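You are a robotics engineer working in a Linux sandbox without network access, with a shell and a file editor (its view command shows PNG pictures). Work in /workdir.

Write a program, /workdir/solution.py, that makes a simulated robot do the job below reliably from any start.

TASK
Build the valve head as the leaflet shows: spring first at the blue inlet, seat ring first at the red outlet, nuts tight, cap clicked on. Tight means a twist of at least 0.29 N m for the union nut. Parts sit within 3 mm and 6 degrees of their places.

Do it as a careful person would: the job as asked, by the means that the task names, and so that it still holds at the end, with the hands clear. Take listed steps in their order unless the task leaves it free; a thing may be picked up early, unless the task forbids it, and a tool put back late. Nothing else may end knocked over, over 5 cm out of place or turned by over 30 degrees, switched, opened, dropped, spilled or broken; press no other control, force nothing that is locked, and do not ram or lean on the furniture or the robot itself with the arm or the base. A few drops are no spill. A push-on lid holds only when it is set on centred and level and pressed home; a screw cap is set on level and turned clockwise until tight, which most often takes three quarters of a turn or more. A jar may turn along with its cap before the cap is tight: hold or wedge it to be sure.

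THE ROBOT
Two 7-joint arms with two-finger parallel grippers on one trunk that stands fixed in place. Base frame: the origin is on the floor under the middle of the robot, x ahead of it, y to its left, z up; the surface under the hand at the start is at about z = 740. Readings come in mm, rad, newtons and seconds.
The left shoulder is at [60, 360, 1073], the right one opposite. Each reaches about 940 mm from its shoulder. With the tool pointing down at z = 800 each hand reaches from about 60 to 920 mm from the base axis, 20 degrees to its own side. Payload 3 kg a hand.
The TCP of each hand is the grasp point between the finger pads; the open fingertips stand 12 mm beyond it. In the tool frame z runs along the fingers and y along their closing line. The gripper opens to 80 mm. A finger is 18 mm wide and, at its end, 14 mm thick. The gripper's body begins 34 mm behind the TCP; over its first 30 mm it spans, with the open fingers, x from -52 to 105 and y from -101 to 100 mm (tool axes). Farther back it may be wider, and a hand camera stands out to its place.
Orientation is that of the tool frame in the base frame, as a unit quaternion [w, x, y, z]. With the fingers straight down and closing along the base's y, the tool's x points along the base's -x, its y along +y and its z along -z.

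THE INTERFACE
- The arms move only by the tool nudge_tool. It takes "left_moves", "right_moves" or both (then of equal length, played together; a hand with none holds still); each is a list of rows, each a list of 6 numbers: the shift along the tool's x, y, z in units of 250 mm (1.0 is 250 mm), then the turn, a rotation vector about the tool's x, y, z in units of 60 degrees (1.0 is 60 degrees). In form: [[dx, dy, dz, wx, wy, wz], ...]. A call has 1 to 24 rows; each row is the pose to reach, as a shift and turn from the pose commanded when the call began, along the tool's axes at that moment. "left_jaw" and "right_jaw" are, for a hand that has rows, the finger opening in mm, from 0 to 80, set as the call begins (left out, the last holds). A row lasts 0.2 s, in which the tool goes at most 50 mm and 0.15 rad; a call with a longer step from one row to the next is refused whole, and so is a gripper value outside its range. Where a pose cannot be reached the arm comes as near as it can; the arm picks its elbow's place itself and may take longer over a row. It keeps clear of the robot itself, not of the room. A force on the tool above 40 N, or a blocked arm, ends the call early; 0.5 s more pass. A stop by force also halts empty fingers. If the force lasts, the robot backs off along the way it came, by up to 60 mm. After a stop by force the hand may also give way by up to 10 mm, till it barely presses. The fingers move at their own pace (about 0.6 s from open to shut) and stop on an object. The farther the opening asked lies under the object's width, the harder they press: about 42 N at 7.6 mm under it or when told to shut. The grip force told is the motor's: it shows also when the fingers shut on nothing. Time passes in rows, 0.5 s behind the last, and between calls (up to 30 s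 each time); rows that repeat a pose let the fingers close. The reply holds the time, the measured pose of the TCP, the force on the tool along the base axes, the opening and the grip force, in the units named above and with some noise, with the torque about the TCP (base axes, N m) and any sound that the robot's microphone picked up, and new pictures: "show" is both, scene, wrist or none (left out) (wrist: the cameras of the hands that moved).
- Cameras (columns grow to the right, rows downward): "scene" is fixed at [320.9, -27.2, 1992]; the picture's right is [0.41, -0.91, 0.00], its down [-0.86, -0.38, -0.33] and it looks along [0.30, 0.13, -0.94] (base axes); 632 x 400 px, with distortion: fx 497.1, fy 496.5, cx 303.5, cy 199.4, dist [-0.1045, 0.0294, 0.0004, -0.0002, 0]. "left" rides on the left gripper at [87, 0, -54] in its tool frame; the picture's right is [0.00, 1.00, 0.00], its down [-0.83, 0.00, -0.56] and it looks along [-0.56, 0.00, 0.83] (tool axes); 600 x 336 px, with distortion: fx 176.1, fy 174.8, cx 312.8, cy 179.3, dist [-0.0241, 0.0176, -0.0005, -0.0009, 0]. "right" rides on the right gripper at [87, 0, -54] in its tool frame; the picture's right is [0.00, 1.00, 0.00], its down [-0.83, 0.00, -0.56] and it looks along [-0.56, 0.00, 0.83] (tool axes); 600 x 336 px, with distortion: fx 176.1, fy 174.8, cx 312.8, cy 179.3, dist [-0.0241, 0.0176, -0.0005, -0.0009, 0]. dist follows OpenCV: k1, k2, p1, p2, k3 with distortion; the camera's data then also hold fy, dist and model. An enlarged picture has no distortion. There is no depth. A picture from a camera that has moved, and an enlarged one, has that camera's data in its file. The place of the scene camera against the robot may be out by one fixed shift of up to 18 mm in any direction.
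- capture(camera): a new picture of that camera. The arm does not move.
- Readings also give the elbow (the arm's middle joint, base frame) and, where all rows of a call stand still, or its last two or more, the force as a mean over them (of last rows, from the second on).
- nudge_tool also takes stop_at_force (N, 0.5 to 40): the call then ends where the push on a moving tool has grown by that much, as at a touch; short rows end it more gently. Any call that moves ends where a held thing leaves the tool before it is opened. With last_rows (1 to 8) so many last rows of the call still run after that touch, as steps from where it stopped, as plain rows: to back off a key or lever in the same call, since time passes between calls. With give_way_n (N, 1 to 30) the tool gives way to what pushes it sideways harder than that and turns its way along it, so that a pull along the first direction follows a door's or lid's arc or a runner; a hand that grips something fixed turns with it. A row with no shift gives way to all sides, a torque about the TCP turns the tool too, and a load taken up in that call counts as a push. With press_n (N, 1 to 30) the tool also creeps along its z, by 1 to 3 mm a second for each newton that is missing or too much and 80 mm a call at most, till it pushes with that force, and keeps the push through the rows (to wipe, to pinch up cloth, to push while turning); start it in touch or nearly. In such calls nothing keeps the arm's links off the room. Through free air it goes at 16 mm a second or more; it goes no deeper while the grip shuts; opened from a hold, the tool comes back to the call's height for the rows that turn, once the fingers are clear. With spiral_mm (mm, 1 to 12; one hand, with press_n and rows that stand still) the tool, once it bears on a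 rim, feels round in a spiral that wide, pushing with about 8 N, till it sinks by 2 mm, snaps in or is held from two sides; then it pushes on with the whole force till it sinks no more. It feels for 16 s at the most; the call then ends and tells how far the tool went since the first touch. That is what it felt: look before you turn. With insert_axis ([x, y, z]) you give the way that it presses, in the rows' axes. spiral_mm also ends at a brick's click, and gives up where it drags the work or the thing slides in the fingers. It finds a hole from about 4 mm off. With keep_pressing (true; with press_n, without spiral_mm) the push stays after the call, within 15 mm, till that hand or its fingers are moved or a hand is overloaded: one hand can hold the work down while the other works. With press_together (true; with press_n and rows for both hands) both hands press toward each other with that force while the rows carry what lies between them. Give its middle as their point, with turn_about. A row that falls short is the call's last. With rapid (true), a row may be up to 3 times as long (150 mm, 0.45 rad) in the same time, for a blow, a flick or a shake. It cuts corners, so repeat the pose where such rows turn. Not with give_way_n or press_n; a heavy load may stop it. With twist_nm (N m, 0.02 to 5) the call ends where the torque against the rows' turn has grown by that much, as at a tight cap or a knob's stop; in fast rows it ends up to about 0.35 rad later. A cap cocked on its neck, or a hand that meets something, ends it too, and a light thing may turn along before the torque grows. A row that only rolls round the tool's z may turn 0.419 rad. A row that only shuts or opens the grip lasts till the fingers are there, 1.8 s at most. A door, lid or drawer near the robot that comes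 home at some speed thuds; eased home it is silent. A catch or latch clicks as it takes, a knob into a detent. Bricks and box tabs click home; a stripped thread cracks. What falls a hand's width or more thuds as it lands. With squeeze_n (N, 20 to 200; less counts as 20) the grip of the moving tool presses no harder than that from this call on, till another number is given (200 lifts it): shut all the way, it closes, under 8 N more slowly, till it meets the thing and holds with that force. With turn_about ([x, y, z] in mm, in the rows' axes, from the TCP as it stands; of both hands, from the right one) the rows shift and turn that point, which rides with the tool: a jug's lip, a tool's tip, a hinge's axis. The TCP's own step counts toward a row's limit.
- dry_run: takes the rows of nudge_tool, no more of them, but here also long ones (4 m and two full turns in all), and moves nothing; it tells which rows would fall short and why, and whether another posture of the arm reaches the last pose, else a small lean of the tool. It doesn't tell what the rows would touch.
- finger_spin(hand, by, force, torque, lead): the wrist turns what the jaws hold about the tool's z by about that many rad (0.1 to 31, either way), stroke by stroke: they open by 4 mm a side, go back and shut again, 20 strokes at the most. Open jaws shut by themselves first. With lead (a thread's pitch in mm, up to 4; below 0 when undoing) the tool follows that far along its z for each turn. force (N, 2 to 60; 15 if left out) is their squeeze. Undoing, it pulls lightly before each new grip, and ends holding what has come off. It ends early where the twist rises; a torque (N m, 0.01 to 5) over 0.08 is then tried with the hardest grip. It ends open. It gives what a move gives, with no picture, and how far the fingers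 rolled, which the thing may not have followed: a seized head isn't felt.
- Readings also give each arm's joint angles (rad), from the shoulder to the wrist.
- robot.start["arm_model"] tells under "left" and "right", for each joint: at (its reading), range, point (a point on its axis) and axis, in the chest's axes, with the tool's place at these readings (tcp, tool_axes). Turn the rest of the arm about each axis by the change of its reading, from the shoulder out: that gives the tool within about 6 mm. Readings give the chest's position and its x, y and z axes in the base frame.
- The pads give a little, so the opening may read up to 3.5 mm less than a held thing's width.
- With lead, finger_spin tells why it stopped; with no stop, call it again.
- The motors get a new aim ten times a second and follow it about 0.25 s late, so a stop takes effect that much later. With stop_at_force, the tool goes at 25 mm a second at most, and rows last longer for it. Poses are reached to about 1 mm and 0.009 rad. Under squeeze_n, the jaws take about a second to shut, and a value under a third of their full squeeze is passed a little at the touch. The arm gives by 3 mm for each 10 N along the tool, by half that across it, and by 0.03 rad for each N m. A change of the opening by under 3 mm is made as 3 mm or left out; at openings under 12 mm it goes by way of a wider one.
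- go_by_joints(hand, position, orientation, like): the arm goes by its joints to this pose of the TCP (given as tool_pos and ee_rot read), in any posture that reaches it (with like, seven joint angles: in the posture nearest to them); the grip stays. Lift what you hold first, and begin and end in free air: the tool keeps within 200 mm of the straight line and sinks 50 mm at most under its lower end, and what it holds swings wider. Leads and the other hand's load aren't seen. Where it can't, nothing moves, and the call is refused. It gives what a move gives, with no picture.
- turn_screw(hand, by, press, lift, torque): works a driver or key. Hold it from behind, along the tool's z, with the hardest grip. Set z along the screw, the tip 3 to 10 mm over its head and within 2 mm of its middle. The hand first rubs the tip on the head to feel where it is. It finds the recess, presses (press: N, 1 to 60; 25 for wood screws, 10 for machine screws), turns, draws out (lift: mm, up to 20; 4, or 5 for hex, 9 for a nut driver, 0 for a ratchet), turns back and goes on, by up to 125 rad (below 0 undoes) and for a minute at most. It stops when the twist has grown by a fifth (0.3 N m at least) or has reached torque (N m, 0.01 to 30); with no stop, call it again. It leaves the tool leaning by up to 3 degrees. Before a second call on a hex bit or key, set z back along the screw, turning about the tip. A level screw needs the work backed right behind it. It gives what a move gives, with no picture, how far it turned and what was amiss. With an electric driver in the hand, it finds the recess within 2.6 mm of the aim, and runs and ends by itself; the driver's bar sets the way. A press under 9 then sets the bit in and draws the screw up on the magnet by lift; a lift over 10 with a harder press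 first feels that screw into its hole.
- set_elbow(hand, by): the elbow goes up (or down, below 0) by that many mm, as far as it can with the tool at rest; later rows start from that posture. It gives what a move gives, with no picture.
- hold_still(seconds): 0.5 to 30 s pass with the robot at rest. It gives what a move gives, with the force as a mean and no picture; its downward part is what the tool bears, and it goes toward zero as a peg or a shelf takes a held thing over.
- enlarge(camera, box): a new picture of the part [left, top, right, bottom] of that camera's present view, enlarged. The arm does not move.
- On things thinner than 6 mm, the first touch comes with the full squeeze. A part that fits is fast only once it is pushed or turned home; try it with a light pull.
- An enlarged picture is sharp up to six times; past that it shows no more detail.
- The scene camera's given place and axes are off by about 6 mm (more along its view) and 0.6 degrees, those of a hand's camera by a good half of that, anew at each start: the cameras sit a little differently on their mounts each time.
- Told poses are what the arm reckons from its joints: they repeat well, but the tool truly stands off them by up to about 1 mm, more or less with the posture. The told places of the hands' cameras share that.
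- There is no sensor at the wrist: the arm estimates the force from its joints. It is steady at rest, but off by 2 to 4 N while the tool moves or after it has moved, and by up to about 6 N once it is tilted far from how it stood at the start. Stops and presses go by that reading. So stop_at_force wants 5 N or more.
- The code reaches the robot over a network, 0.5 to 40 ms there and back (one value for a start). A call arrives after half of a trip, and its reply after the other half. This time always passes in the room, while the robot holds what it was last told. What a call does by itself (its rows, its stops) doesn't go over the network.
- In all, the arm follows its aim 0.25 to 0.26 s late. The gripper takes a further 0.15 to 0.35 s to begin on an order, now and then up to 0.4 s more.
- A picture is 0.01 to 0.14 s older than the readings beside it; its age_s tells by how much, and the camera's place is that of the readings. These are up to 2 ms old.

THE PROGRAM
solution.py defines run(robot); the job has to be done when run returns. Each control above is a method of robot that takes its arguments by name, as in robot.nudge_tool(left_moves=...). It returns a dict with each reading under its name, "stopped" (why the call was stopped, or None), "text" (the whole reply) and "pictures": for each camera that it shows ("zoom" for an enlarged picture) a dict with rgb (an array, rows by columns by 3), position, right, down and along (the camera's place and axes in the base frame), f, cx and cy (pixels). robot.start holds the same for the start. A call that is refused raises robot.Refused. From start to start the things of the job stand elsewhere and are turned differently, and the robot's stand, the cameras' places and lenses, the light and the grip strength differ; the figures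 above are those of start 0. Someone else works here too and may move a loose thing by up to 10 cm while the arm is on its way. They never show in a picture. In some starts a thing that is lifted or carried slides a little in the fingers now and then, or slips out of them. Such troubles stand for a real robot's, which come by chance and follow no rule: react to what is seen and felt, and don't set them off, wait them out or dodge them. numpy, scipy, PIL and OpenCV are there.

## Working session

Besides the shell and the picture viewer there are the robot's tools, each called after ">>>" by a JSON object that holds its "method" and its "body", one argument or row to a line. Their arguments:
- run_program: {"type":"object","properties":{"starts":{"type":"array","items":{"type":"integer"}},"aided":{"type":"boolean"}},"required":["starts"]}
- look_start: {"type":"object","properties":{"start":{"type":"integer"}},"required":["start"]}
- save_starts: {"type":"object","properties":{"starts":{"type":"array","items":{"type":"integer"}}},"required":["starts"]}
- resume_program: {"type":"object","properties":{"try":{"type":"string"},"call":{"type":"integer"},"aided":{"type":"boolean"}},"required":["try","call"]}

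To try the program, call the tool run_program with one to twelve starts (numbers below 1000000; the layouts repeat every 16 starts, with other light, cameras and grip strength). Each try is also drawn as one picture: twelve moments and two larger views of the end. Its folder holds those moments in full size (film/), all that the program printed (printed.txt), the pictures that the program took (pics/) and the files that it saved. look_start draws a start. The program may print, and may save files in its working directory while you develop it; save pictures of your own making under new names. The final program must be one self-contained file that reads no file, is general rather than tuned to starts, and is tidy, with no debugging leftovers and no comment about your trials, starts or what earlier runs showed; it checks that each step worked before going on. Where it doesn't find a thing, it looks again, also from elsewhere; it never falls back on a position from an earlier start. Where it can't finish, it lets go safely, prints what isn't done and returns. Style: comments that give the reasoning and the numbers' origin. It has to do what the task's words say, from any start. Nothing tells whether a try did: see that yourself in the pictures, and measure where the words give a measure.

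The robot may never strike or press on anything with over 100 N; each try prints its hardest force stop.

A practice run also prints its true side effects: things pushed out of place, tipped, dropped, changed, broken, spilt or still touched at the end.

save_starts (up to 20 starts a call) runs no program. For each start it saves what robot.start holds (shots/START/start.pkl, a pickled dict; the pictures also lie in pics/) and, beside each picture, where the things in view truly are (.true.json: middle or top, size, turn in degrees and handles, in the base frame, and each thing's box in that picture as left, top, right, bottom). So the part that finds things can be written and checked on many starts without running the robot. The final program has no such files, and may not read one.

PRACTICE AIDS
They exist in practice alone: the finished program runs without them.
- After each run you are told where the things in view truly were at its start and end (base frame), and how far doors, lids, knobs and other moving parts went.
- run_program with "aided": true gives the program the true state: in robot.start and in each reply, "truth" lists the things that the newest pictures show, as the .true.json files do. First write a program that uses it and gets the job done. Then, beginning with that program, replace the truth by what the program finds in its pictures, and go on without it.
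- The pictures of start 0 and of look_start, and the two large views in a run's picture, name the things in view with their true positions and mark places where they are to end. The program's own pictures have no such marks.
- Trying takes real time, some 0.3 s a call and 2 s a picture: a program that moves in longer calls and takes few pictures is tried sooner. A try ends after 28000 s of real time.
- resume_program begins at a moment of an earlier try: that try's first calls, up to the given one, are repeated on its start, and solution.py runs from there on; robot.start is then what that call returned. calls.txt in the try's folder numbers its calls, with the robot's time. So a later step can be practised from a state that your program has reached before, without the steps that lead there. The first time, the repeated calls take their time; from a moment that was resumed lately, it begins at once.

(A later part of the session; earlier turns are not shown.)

```bash
cd /workdir; cat src/b_robot.py src/c_bench.py
```

```text
# ---------------------------------------------------------------- the hands

DOWN = np.diag([-1.0, 1.0, -1.0])       # fingers down, closing along y, camera toward the robot
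TIP = 12.0                              # the fingertips stand this far beyond the TCP
CAMERA = np.array([87.0, 0.0, -54.0])


def posture(yaw, pitch=0.0):
    """The tool's axes, closing line level. A positive pitch lowers the camera's side."""
    return turn(UP * yaw) @ turn(-EY * pitch) @ DOWN


def slab(xs, ys, zs):
    """Points 5 mm apart over a box given as (from, to) along each axis."""
    return np.array(list(itertools.product(*(np.linspace(a, b, int((b - a) / 5) + 1) for a, b in (xs, ys, zs)))))


# What of the hand can meet something from above or from the side, in the tool frame: the
# gripper's bar, its box, the camera with its bracket, and the wrist.
HULL = np.vstack([slab((-22, 22), (-101, 101), (-34, -34)), slab((-33, 33), (-102, 102), (-60, -60)),
                  slab((-53, -33), (-18, 18), (-45, -45)), slab((-53, -53), (-18, 18), (-90, -50)),
                  slab((66, 106), (-17, 17), (-38, -38)), slab((108, 108), (-17, 17), (-75, -40)),
                  slab((33, 66), (-10, 10), (-70, -70)), *(circle(r, z, 40)[0] for r, z in ((55, -120), (75, -200)))])


def fingers(gap):
    """Points on the fingertips and, wider, on the fingers' backs."""
    one = np.vstack([slab((-9, 9), (0, 15), (TIP, TIP)), slab((-10, 10), (16, 26), (-15, -15))]) + EY * gap / 2
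    return np.vstack([one, one * [1, -1, 1]])


class Mishap(Exception):
    """Something went amiss that another attempt may mend."""


class Failure(Exception):
    """The job can't be finished."""


class Rig:
    """The robot, its newest readings and the sounds it has heard."""

    def __init__(self, robot):
        self.robot, self.reading, self.heard = robot, robot.start, ""

    def call(self, name, **arguments):
        try:
            reply = getattr(self.robot, name)(**arguments)
        except self.robot.Refused as refusal:
            raise Mishap(f"the robot refused a call ({refusal})") from refusal
        if "left_tool_pos" in reply:
            self.reading = reply
        self.heard += "".join(line for line in reply["text"].splitlines() if line.startswith("heard"))
        return reply


class Hand:
    """One arm with its gripper and camera."""

    def __init__(self, rig, side):
        self.rig, self.side = rig, side
        self.sign = 1 if side == "left" else -1
        self.shoulder = np.array([60.0, 360.0 * self.sign, 1073.0])
        self.aim = self.at, self.axes       # the commanded pose, from which rows are reckoned
        picture = rig.robot.start["pictures"][side]
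        self.lens = picture["f"], np.array([picture["cx"], picture["cy"]]), np.array(picture["rgb"].shape[1::-1])
        self.camera_axes = self.axes.T @ np.c_[picture["right"], picture["down"], picture["along"]]
        self.mount, self.calibrated = np.zeros(6), False
        self.mat = None                     # the mat's tint in this camera
        self.load, self.load_gap = None, 0  # what it holds, in the tool frame, and at which opening

    def read(self, name):
        return np.array(self.rig.reading[f"{self.side}_{name}"], float)

    @property
    def at(self):
        return self.read("tool_pos")

    @property
    def axes(self):
        return Rotation.from_quat(np.roll(self.read("ee_rot"), -1)).as_matrix()

    @property
    def gap(self):
        return float(self.read("finger_gap"))

    @property
    def held(self):
        """The load in the base frame."""
        return Thing(self.load.shape, self.at + self.axes @ self.load.at, self.axes @ self.load.axes)

    @held.setter
    def held(self, thing):
        self.load = Thing(thing.shape, (thing.at - self.at) @ self.axes, self.axes.T @ thing.axes, thing.score)

    def outline(self, jaw=None):
        """Points on the hand and its load, in the tool frame, with the fingers as they are and will be."""
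        points = [HULL, fingers(self.gap), fingers(self.gap if jaw is None else jaw)]
        if self.load:
            shape = self.load.shape
            points += [self.load.placed(circle(r, -shape.height / 2, 16)[0]) for r in (shape.radius, shape.radius / 2)]
        return np.vstack(points)

    # The last joint stands at about (yaw - bearing from the shoulder), mirrored for the right
    # arm, and runs from -209 to 119 degrees. Paths are laid in that angle so as never to wrap.
    def split(self, at, axes):
        """A tool orientation as the last joint's angle and a lean (a level rotation vector)."""
        lean = turn_onto(-UP, axes[:, 2])
        roll = self.sign * (heading(-lean.T @ axes[:, 0]) - heading(at - self.shoulder))
        return (roll + 225) % 360 - 225, turn_of(lean)

    def join(self, at, roll, lean):
        return turn(lean) @ posture(self.sign * roll + heading(at - self.shoulder))

    def reaches(self, at, axes):
        """From the arm's links: the wrist lies 207 mm behind the TCP and 88 mm to the side,
        and at most 719 mm from the shoulder. Some 10 mm and 20 degrees are kept in hand."""
        z = axes[:, 2]
        flange = at - 207 * z - self.shoulder
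        wrist = flange - 88 * unit(flange - (flange @ z) * z)
        return 230 < norm(wrist) < 708 and -188 < self.split(at, axes)[0] < 98

    def line(self, start, end, step=45.0, turn_step=8.0):
        """The poses of a straight move, one to a row."""
        (roll0, lean0), (roll1, lean1) = self.split(*start), self.split(*end)
        swing = abs(roll1 - roll0) + norm(lean1 - lean0) + angle(level(start[0] - self.shoulder),
                                                                 level(end[0] - self.shoulder))
        count = int(max(norm(end[0] - start[0]) / step, swing / turn_step)) + 1
        poses = []
        for share in np.arange(1, count + 1) / count:
            at = start[0] + share * (end[0] - start[0])
            poses.append((at, self.join(at, roll0 + share * (roll1 - roll0), lean0 + share * (lean1 - lean0))))
        return poses

    def play(self, poses, trust=0.3, jaw=None, **options):
        """Run through the poses; False if the move was stopped.

        The commanded pose is not told, so it is reckoned, and drawn toward the measured one by
        the share `trust`. In touch that is 0, or the arm's give would be asked for again and again.
        """
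        if jaw is not None:
            options[f"{self.side}_jaw"] = float(jaw)
        for first in range(0, len(poses), 16):
            # Should the arm have fallen behind, it catches up in rows of its own.
            (at, axes), part = self.aim, poses[first:first + 16]
            part = (self.line(self.aim, part[0], 48, 8.4)[:-1] + part)[:24]
            rows = [np.r_[(p - at) @ axes / 250, turn_of(axes.T @ r) / 60].tolist() for p, r in part]
            reply = self.rig.call("nudge_tool", **{f"{self.side}_moves": rows}, **options)
            if reply["stopped"]:
                self.aim = self.at, self.axes
                return False
            at, axes = part[-1]
            self.aim = at + trust * (self.at - at), turn(trust * turn_of(self.axes @ axes.T)) @ axes
        return True

    def tuck(self, slack):
        """Swing the elbow in if it has strayed by more than `slack` degrees of the first joint.

        Rolling the tool lets the elbow drift sideways, and a wall stands some 70 mm from it.
        The first joint is held up to 10 degrees off the wrist's bearing, to the side that
        brings the elbow inward: that changes with the lean of the upper arm (second joint).
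        """
        joints = np.degrees(self.read("joint angles"))
        bearing = -self.sign * heading(self.at - 207 * self.axes[:, 2] - self.shoulder)
        error = bearing + np.clip(joints[1] / 3, -10, 10) - joints[0]
        if abs(error) > slack:
            like = joints + error * np.array([1, 0, -1.1, 0, joints[1] / 45, 0, -abs(joints[1]) / 80])
            quaternion = np.roll(Rotation.from_matrix(self.aim[1]).as_quat(), 1)
            with contextlib.suppress(Mishap):       # then the elbow stays where it is
                self.rig.call("go_by_joints", hand=self.side, position=self.aim[0].tolist(),
                              orientation=quaternion.tolist(), like=np.radians(like).tolist())

    def sweep(self, way):
        """Follow the corners of a way through free air, minding the elbow, the more so far out."""
        poses = [pose for leg in zip([self.aim, *way], way) for pose in self.line(*leg, 35, 8)]
        for first in range(0, len(poses), 9):
            part = poses[first:first + 9]
            self.tuck(6 if max(self.sign * at[1] for at, _ in part) > 150 else 20)
            if not self.play(part):
                return False
        return True

    def move(self, at, axes=None, step=45.0, turn_step=8.0, **options):
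        """A straight move, with one more row to come to rest in."""
        poses = self.line(self.aim, (at, self.aim[1] if axes is None else axes), step, turn_step)
        return self.play(poses + poses[-1:], **options)

    def feel(self, at, axes=None, step=4.0, force=7.0, trust=0.3):
        """A slow move that ends at a touch (the force reading is off by up to 4 N while moving)."""
        return self.move(at, axes, step, trust=trust, stop_at_force=force)

    def settle(self, at, axes, within=0.6):
        """Joint friction leaves the tool up to 1 mm off its aim: correct that in small moves."""
        for _ in range(5):
            if norm(level(at - self.at)) < within and abs(at[2] - self.at[2]) < 1.3 * within:
                break
            self.move(at, axes, trust=0.6)

    def open(self, gap):
        for _ in range(3):
            if abs(self.gap - gap) > 3:     # the gripper makes no smaller change
                self.play([self.aim] * 2, trust=0, jaw=gap)

    def shut(self, force):
        """Close with that force and wait till the fingers stand."""
        for _ in range(4):
            self.play([self.aim] * 2, trust=0, jaw=0, squeeze_n=force)
            if self.read("grip_force") > 10:
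                break

    def look(self, point, radius):
        """An enlarged picture that takes in `radius` mm round the point."""
        f, middle, size = self.lens
        q = ((point - self.at) @ self.axes - CAMERA) @ self.camera_axes
        half = np.array([1.8, 1.0]) * np.clip(f * radius * norm(q) / q[2] ** 2, 28, size[1] / 2.1)
        centre = np.clip(middle + f * q[:2] / q[2], half, size - half)
        reply = self.rig.call("enlarge", camera=self.side, box=np.r_[centre - half, centre + half].tolist())
        return View(reply["pictures"]["zoom"], self.mount, self.mat, Thing(Fingers(self.gap), self.at, self.axes))


def viewpoint(target, axes, distance, slant):
    """Where the TCP must be for the camera to see the target `slant` degrees off the fingers'
    direction. The picture is free from -9 degrees to 47, where the fingertips begin."""
    return target - axes @ (CAMERA + distance * (turn(-EY * slant) @ UP))


# ---------------------------------------------------------------- the bench

def morph(mask, operation, size):
    return cv2.morphologyEx(mask.astype(np.uint8), operation, np.ones(size)) > 0


class Bench:
    """What is known of the bench, on a grid of 2 mm: its height, its free mat, the things on it."""
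    CORNER, CELL, SIZE = np.array([200.0, -700.0]), 2.0, (500, 700)

    def __init__(self):
        self.top = 740.0        # as told, till a fingertip has measured it
        self.loose, self.rack = [], None
        self.stacks = {}        # by colour: the port, then what has been fitted to it
        self.surveys = {}       # by hand: its newest pictures of the whole bench
        self.places = np.dstack(np.meshgrid(*map(np.arange, self.SIZE), indexing="ij")) * self.CELL + self.CORNER
        self.tall = np.zeros(self.SIZE)             # the height of leaflets and walls
        self.clutter = np.zeros(self.SIZE, bool)    # where something else lies on the mat
        self.edge = np.zeros(self.SIZE, bool)       # before the bench's front edge

    @property
    def fitted(self):
        return [thing for stack in self.stacks.values() for thing in stack]

    def neighbours(self, thing):
        """The other things that may hide a part of this one."""
        return [other for other in self.loose + self.fitted if other is not thing and norm(other.at - thing.at) < 130]

    def cell(self, points):
        index = np.round((points[..., :2] - self.CORNER) / self.CELL).astype(int)
        return tuple(np.moveaxis(index.clip(0, np.array(self.SIZE) - 1), -1, 0))

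    def distance(self, point):
        return np.hypot(self.places[..., 0] - point[0], self.places[..., 1] - point[1])

    def cells(self, height):
        return np.dstack([self.places, np.full(self.SIZE, self.top + height)])

    def from_above(self, view, colour, height):
        """The view's mask of that colour, laid on the cells at that height over the bench."""
        return view.sample(view.paint(colour), self.cells(height))

    def chart(self):
        """Mark what is not mat. Areas broader than the body (90 mm) are leaflets, walls or unseen."""
        mat = sum(self.from_above(view, "mat", 0) for views in self.surveys.values() for view in views) > 0.6
        mat = morph(mat, cv2.MORPH_OPEN, (3, 3))
        flat = morph(mat, cv2.MORPH_CLOSE, (1, 11))     # closes over the strips of tape
        broad = morph(~flat, cv2.MORPH_OPEN, (45, 45))
        # Before the bench's front edge there is only air. A leaflet leans back from its foot by
        # about 25 degrees, so a broad thing is taken to rise by 2.4 mm for each mm behind its front.
        behind_edge = (np.cumsum(flat, 0) > 20) | (flat.sum(0) <= 20)
        self.tall = np.minimum(np.cumsum(broad & behind_edge, 0) * self.CELL * 2.4, 330) * broad
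        self.clutter = ~mat
        self.clutter[broad & ~behind_edge] = False
        self.edge = ~behind_edge

    def find(self, shape, views, lift=0.0, colour=None):
        """Things of that shape with their foot `lift` over the bench, the best match first.

        Places where the colour lies in a ring of the right size, and not round about it, are
        tried against the outline in the two nearest views, each alone: that needs no calibration.
        """
        radius, height = shape.face
        rings = [abs(np.hypot(*np.indices((41, 41)) - 20) * self.CELL - r) < 2.5 for r in (radius, shape.radius + 8)]
        kernel = rings[0] / rings[0].sum() - rings[1] / rings[1].sum()
        share = np.max([cv2.filter2D(self.from_above(view, colour or shape.colour, lift + height), -1, kernel)
                        for view in views], axis=0) * (self.tall == 0) * (self.body(4) <= self.top + lift)
        found = []
        for _ in range(12):
            if share.max() < 0.06:
                break
            guess = Thing(shape, [*self.places.reshape(-1, 2)[share.argmax()], self.top + lift + shape.height / 2])
            share[self.distance(guess.at) < shape.radius + 6] = 0
            brim = guess.placed(circle(shape.radius, height - shape.height / 2, 12)[0])
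            clear = [view for view in views if view.unhidden(brim, self.fitted).mean() > 0.7]
            matches = []
            for view in sorted(clear, key=lambda view: norm(view.eye - guess.at))[:2]:
                matches.append(search(guess, [view], 8, self.fitted, step=1.0))
                matches[-1].score *= min(1, 2 * colour_share(matches[-1], view, self.fitted))
            if matches:
                best = max(matches, key=lambda thing: thing.score)
                found.append(Thing(shape, best.at, best.axes, np.mean([best.score] + [m.score for m in matches])))
        return sorted(found, key=lambda thing: -thing.score)

    def find_body(self, views):
        """The two ports, by their coloured bands; they stand 92 mm apart. False if not seen."""
        stacks, self.stacks = self.stacks, {}
        pairs = [pair for pair in itertools.product(*(self.find(PORT, views, 0, c)[:3] for c in ("blue", "red")))
                 if abs(norm(pair[0].at - pair[1].at) - 92) < 8]
        self.stacks = stacks
        if not pairs:
            return False
        for colour, port in zip(("blue", "red"), max(pairs, key=lambda pair: pair[0].score + pair[1].score)):
            self.shift(self.stacks.setdefault(colour, [port]), port.at - self.stacks[colour][0].at)
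        return True

    def find_rack(self, views):
        """It runs along the bench, and shows as a white strip of its size with mat all round."""
        white = np.max([self.from_above(view, "white", 6) for view in views], axis=0) * (self.tall == 0)
        share = 1.7 * ndimage.uniform_filter(white, (30, 106)) - ndimage.uniform_filter(white, (40, 116))
        at = np.r_[self.places.reshape(-1, 2)[share.argmax()], self.top]
        views = sorted(views, key=lambda view: norm(view.eye - at))[:3]
        rack = max((refine(search(Thing(RACK, at, turn(UP * yaw)), views, 10, step=1.4), views, turns(UP))
                    for yaw in (0, 180)), key=lambda thing: thing.score)
        if rack.score > 0.3:
            self.rack = rack

    def ground(self, points, margin):
        """The height of the mat or the rack under the points."""
        return self.top + (RACK.relief(self.rack.own(points), margin) if self.rack else 0 * points[..., 0])

    @staticmethod
    def shift(stack, by):
        for thing in stack:
            thing.at = thing.at + by

    def take_stock(self, views, wanted):
        """List the loose parts anew; `wanted` holds the shape of each part still to be fitted."""
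        if not self.rack:
            self.find_rack(views)
        # The gaskets lie on a rack, 6 to 14 mm up. Where shapes compete for a place, the larger
        # has an advantage: the hole of a nut may pass for a ball, but not the other way round.
        found = [thing for shape in set(wanted) for lift in ((11, 0) if shape is GASKET else (0,))
                 for thing in self.find(shape, views, lift) if thing.score > 0.4]
        found.sort(key=lambda thing: -thing.score - 0.01 * max(thing.shape.radius, 18))
        found += [thing for thing in self.loose if not any(view.shows(thing.at, 30) for view in views)]
        self.loose = []
        for thing in found:
            if (sum(other.shape is thing.shape for other in self.loose) < wanted.count(thing.shape)
                    and all(norm(level(thing.at - other.at)) > 0.8 * (thing.shape.radius + other.shape.radius)
                            for other in self.loose)):
                self.loose.append(thing)
        self.clutter &= (self.body(22) == self.top) & (self.ground(self.cells(0), 12) == self.top)
        for thing in self.loose:
            self.clutter &= self.distance(thing.at) > thing.shape.radius + 10

    def body(self, margin=0):
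        """Height map of the body: a block 148 by 54 by 26 mm with a stub of 14 mm at one side."""
        heights = np.full(self.SIZE, self.top)
        if self.stacks:
            blue, red = (stack[0].at[:2] for stack in self.stacks.values())
            x, y = unit(red - blue)
            u, v = np.moveaxis(abs((self.places - (blue + red) / 2) @ [[x, -y], [y, x]]) - margin, 2, 0)
            heights[(u < 74) & (v < 27) | (u < 13) & (v < 41)] += 26
        return heights

    def heights(self, margin, clutter=70, without=None, astray=0):
        """Height map with everything widened by the margin, and the loose parts by `astray` more.
        What isn't known is as tall as the tallest things on the bench, the ports and the valves next door."""
        heights = np.maximum(self.body(), self.top + np.maximum(self.tall, clutter * self.clutter))
        if not (without and without.shape is GASKET):      # its grip is fitted to the rack more finely
            heights = np.maximum(heights, self.ground(self.cells(0), 1))
        for thing in self.loose + self.fitted:
            if thing is not without:
                under = self.distance(thing.at) < thing.shape.radius + 1 + astray * (thing in self.loose)
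                heights[under] = np.maximum(heights[under], thing.at[2] + thing.shape.height / 2)
        size = 2 * round(margin / self.CELL) + 1
        return cv2.dilate(heights.astype(np.float32), cv2.getStructuringElement(cv2.MORPH_ELLIPSE, (size, size)))

    def overlap(self, heights, at, axes, points):
        """How far a tool with these points would have to rise to be clear."""
        points = points @ axes.T + at
        return float((heights[self.cell(points)] - points[:, 2]).max())
```

```bash
cd /workdir; sed -n 255,270p src/d_job.py; ./mk.sh; cat src/z_debug.py | head -100
```

```text
                options.append((cost, hand, axes))
        best = np.inf, None
        for cost, hand, axes in sorted(options, key=lambda option: option[0]):
            if cost >= best[0]:
                break
            grip, lack = self.grip_at(hand, thing, axes)
            outline = np.vstack([HULL, fingers(grip.gap)]) - UP
            met = [bench.overlap(heights, grip.at, axes, outline) > 0 for heights in (*solid, unknown)]
            eye = grip.at + 55 * UP + axes @ CAMERA
            hidden = bench.overlap(solid[1], thing.at, np.eye(3), np.linspace(0, eye - thing.at, 30)[3:]) > 0
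            cost += lack + np.dot(met, (np.inf if met[0] else 0, 12, 4, 2, 3)) + 5 * hidden
            best = min(best, (cost, grip), key=lambda option: option[0])
        if best[1] is None:
            raise Mishap(f"there is no room to take the {thing.shape.name}")
        return best[1]

1612 solution.py


# ================= DEV ONLY =================
import pickle, time, traceback, builtins
_log=open('log.txt','w'); _T0=time.time(); _tiles=[]; _rec=[]; _job=None; _ctx=['']
def dbg(*a):
    _log.write(' '.join(str(x) for x in a)+'\n'); _log.flush()
def print(*a):
    dbg('PRINT',*a); builtins.print(*a)
def _r(x,n=1): return np.round(np.asarray(x,float),n).tolist()
_NM={'spring':'valve spring','ball':'valve ball','seat ring':'seat ring','gasket':'red gasket','hose tail':'barbed hose tail','nozzle':'filling nozzle','union nut':'union nut','cap':'nozzle cap','port':'valve head body'}
_truth=[]; _seen={}; _elb=[0]
_call=Rig.call
def _mycall(self,name,**k):
    t=time.time(); r=_call(self,name,**k)
    if r.get('truth') and name=='enlarge':
        _truth[:]=r['truth']
        for t in _truth:
            if t['name'] in _NM.values() and t['name']!='valve ball' and 8<t['tilt']<172:
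                k=(t['name'],tuple(t['centre']))
                if k not in _seen: dbg('  TILTED',k,t['tilt'])
                _seen[k]=1
    if name=='go_by_joints':
        s=k['hand']; ex=[l[:110] for l in r['text'].split('\n') if not l.startswith(('left','right','chest','clock','stops so far','truth','hardest'))]
        dbg(f"    mv tuck t={r['clock']:.1f} p={r[s+'_tool_pos']} el {_r(r[s+'_elbow'],0)} {ex or ''}")
    if 'left_elbow' in r: _elb[0]=max(_elb[0],r['left_elbow'][1])
    if name=='nudge_tool':
        s='left' if 'left_moves' in k else 'right'
        ex=[l[:110] for l in r['text'].split('\n') if not l.startswith(('left','right','chest','clock','stops so far','truth','hardest'))]
        o={a:b for a,b in k.items() if 'moves' not in a}
        dbg(f"    mv {s[0]} t={r['clock']:.1f} n={len(k[s+'_moves'])} {o or ''} p={r[s+'_tool_pos']} gap {r[s+'_finger_gap']}/{r[s+'_grip_force']} F {r[s+'_ft_force']} Tz {r[s+'_torque'][2]} el {_r(r[s+'_elbow'],0)} {ex or ''}")
    _mycall.n+=1
    return r
_mycall.n=0
Rig.call=_mycall
def _draw(v,t,others,size=300):
    half=t.shape.radius+10+t.shape.height/6
    c=v.pixel(t.at); k=size/(2*half*v.scale(t.at))
    M=np.array([[k,0,size/2-k*c[0]],[0,k,size/2-k*c[1]]]); im=cv2.warpAffine(v.rgb,M,(size,size),flags=cv2.INTER_CUBIC)
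    for _,pts,_ in Matcher(t,[v],others).seen:
        for u in v.pixel(pts+t.at): cv2.circle(im,tuple(np.round((M@np.r_[u,1])*16).astype(int)),14,(255,0,255),-1,cv2.LINE_AA,4)
    return im
_refine=refine
def refine(thing,views,freedoms=(),others=(),plane=(EX,EY)):
    m=_refine(thing,views,freedoms,others,plane)
    if m.shape is RACK:
        dbg(f"  rack {_r(m.at)} yaw {heading(m.axes[:,0]):.1f} score {m.score:.2f}"); return m
    tr=[t for t in _truth if t['name']==_NM[m.shape.name]]
    tr=min(tr,key=lambda t:norm(m.at-t['centre'])) if tr else None
    cs=colour_share(m,views[-1],others)
    dbg(f"  fit#{len(_tiles)} [{_ctx[-1]}] {m.shape.name} at {_r(m.at)} tilt {m.tilt:.1f} score {m.score:.2f} col {cs:.2f}", f"| err {_r(m.at-tr['centre'])} tilt {tr['tilt']}" if tr and m.shape is not PORT else '')
    im=_draw(views[-1],m,others); cv2.putText(im,f"{len(_tiles)} {_ctx[-1]} {m.score:.2f}",(3,14),0,0.5,(255,255,0),1); _tiles.append(im)
    v=views[-1]
    _rec.append(dict(ctx=_ctx[-1],shape=m.shape.name,start=(thing.at,thing.axes),end=(m.at,m.axes,m.score),others=[(o.shape.name,o.at.copy(),o.axes) for o in others],truth=tr,
        view=dict(rgb=cv2.imencode('.png',v.rgb)[1],f=v.f,middle=v.middle,eye=v.eye,axes=v.axes,told=v.told,mat=v.mat,fingers=(v.fingers.shape.gap,v.fingers.at,v.fingers.axes))))
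    return m
def _nm(x): return x if isinstance(x,str) else f'{x.shape.name} {x.colour}' if isinstance(x,Step) else getattr(x,'name',None)
def _wrap(name,post=None):
    f=getattr(Job,name)
    def g(self,*a,**k):
        _ctx.append(name)
        if name not in('check_load','align','calibrate'): dbg(f"> {name} {[_nm(x) for x in a if _nm(x)]} call {_mycall.n} real {time.time()-_T0:.0f}")
        try: r=f(self,*a,**k)
        finally: _ctx.pop()
        if post: post(self,r,*a)
        return r
    setattr(Job,name,g)
def _stock(self,*a): dbg('  loose',[(t.shape.name,_r(t.at,0),round(t.score,2)) for t in self.bench.loose]); dbg('  ports',{c:_r(s[0].at) for c,s in self.bench.stacks.items()},'top',self.bench.top)
for _n,_p in dict(begin=_stock,survey=None,calibrate=lambda s,r,m,*a:dbg('  mount',_r(s.hand.mount,2),'mark',_r(m.top,2)),touch=lambda s,r,*a:dbg('  top',s.bench.top),locate=None,
    plan=lambda s,g,t:dbg('  grip',g.hand.side,_r(g.at),'yaw',round(heading(-g.axes[:,0])),'pitch',round(np.degrees(np.arcsin(-g.axes[2,0]))),'lack %.1f'%s.grip_at(g.hand,t,g.axes)[1]),examine=None,pick=None,
    close_on=lambda s,r,*a:dbg('  load',_r(s.hand.load.at,2),'gap',s.hand.gap),check_load=lambda s,r:dbg('  load',_r(s.hand.load.at,2),s.ready),set_down=None,align=None,insert=None,screw=None,click=None,inspect=None,confirm=None,prod=None,centre=None,fit=None).items(): _wrap(_n,_p)
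def _save():
    n=len(_tiles); cols=6
    for k in range(0,n,36):
        T=_tiles[k:k+36]; T=T+[np.zeros_like(T[0])]*(-len(T)%cols)
        cv2.imwrite(f'sheet{k//36}.jpg',np.vstack([np.hstack(T[i:i+cols]) for i in range(0,len(T),cols)])[...,::-1])
    pickle.dump(_rec,open('rec.pkl','wb'))
    if _job:
        b=_job.bench; h=b.heights(0)-b.top
        cv2.imwrite('map.png',np.clip(h*2,0,255).astype(np.uint8)[::-1,::-1])
def run(robot):
    global _job
    _job=Job(robot)
    try: _job.run()
    except Exception: print(traceback.format_exc()[-1500:])
    finally:
        try:
            if _truth and not _job.steps:
                h=_job.hand; c=np.mean([s[0].top for s in _job.bench.stacks.values()],axis=0); _job.view(c,posture(0),250,10,100)
                builtins.print('FINAL',[(t['name'][-6:],int(t['centre'][2]),t['tilt']) for t in _truth if norm(level(c-t['centre']))<60]); _job.park(h)
        except Exception as e: print(e)
        _save(); dbg('elbow max',_elb[0],'calls',_mycall.n,'real',time.time()-_T0,'cpu',time.process_time())
```

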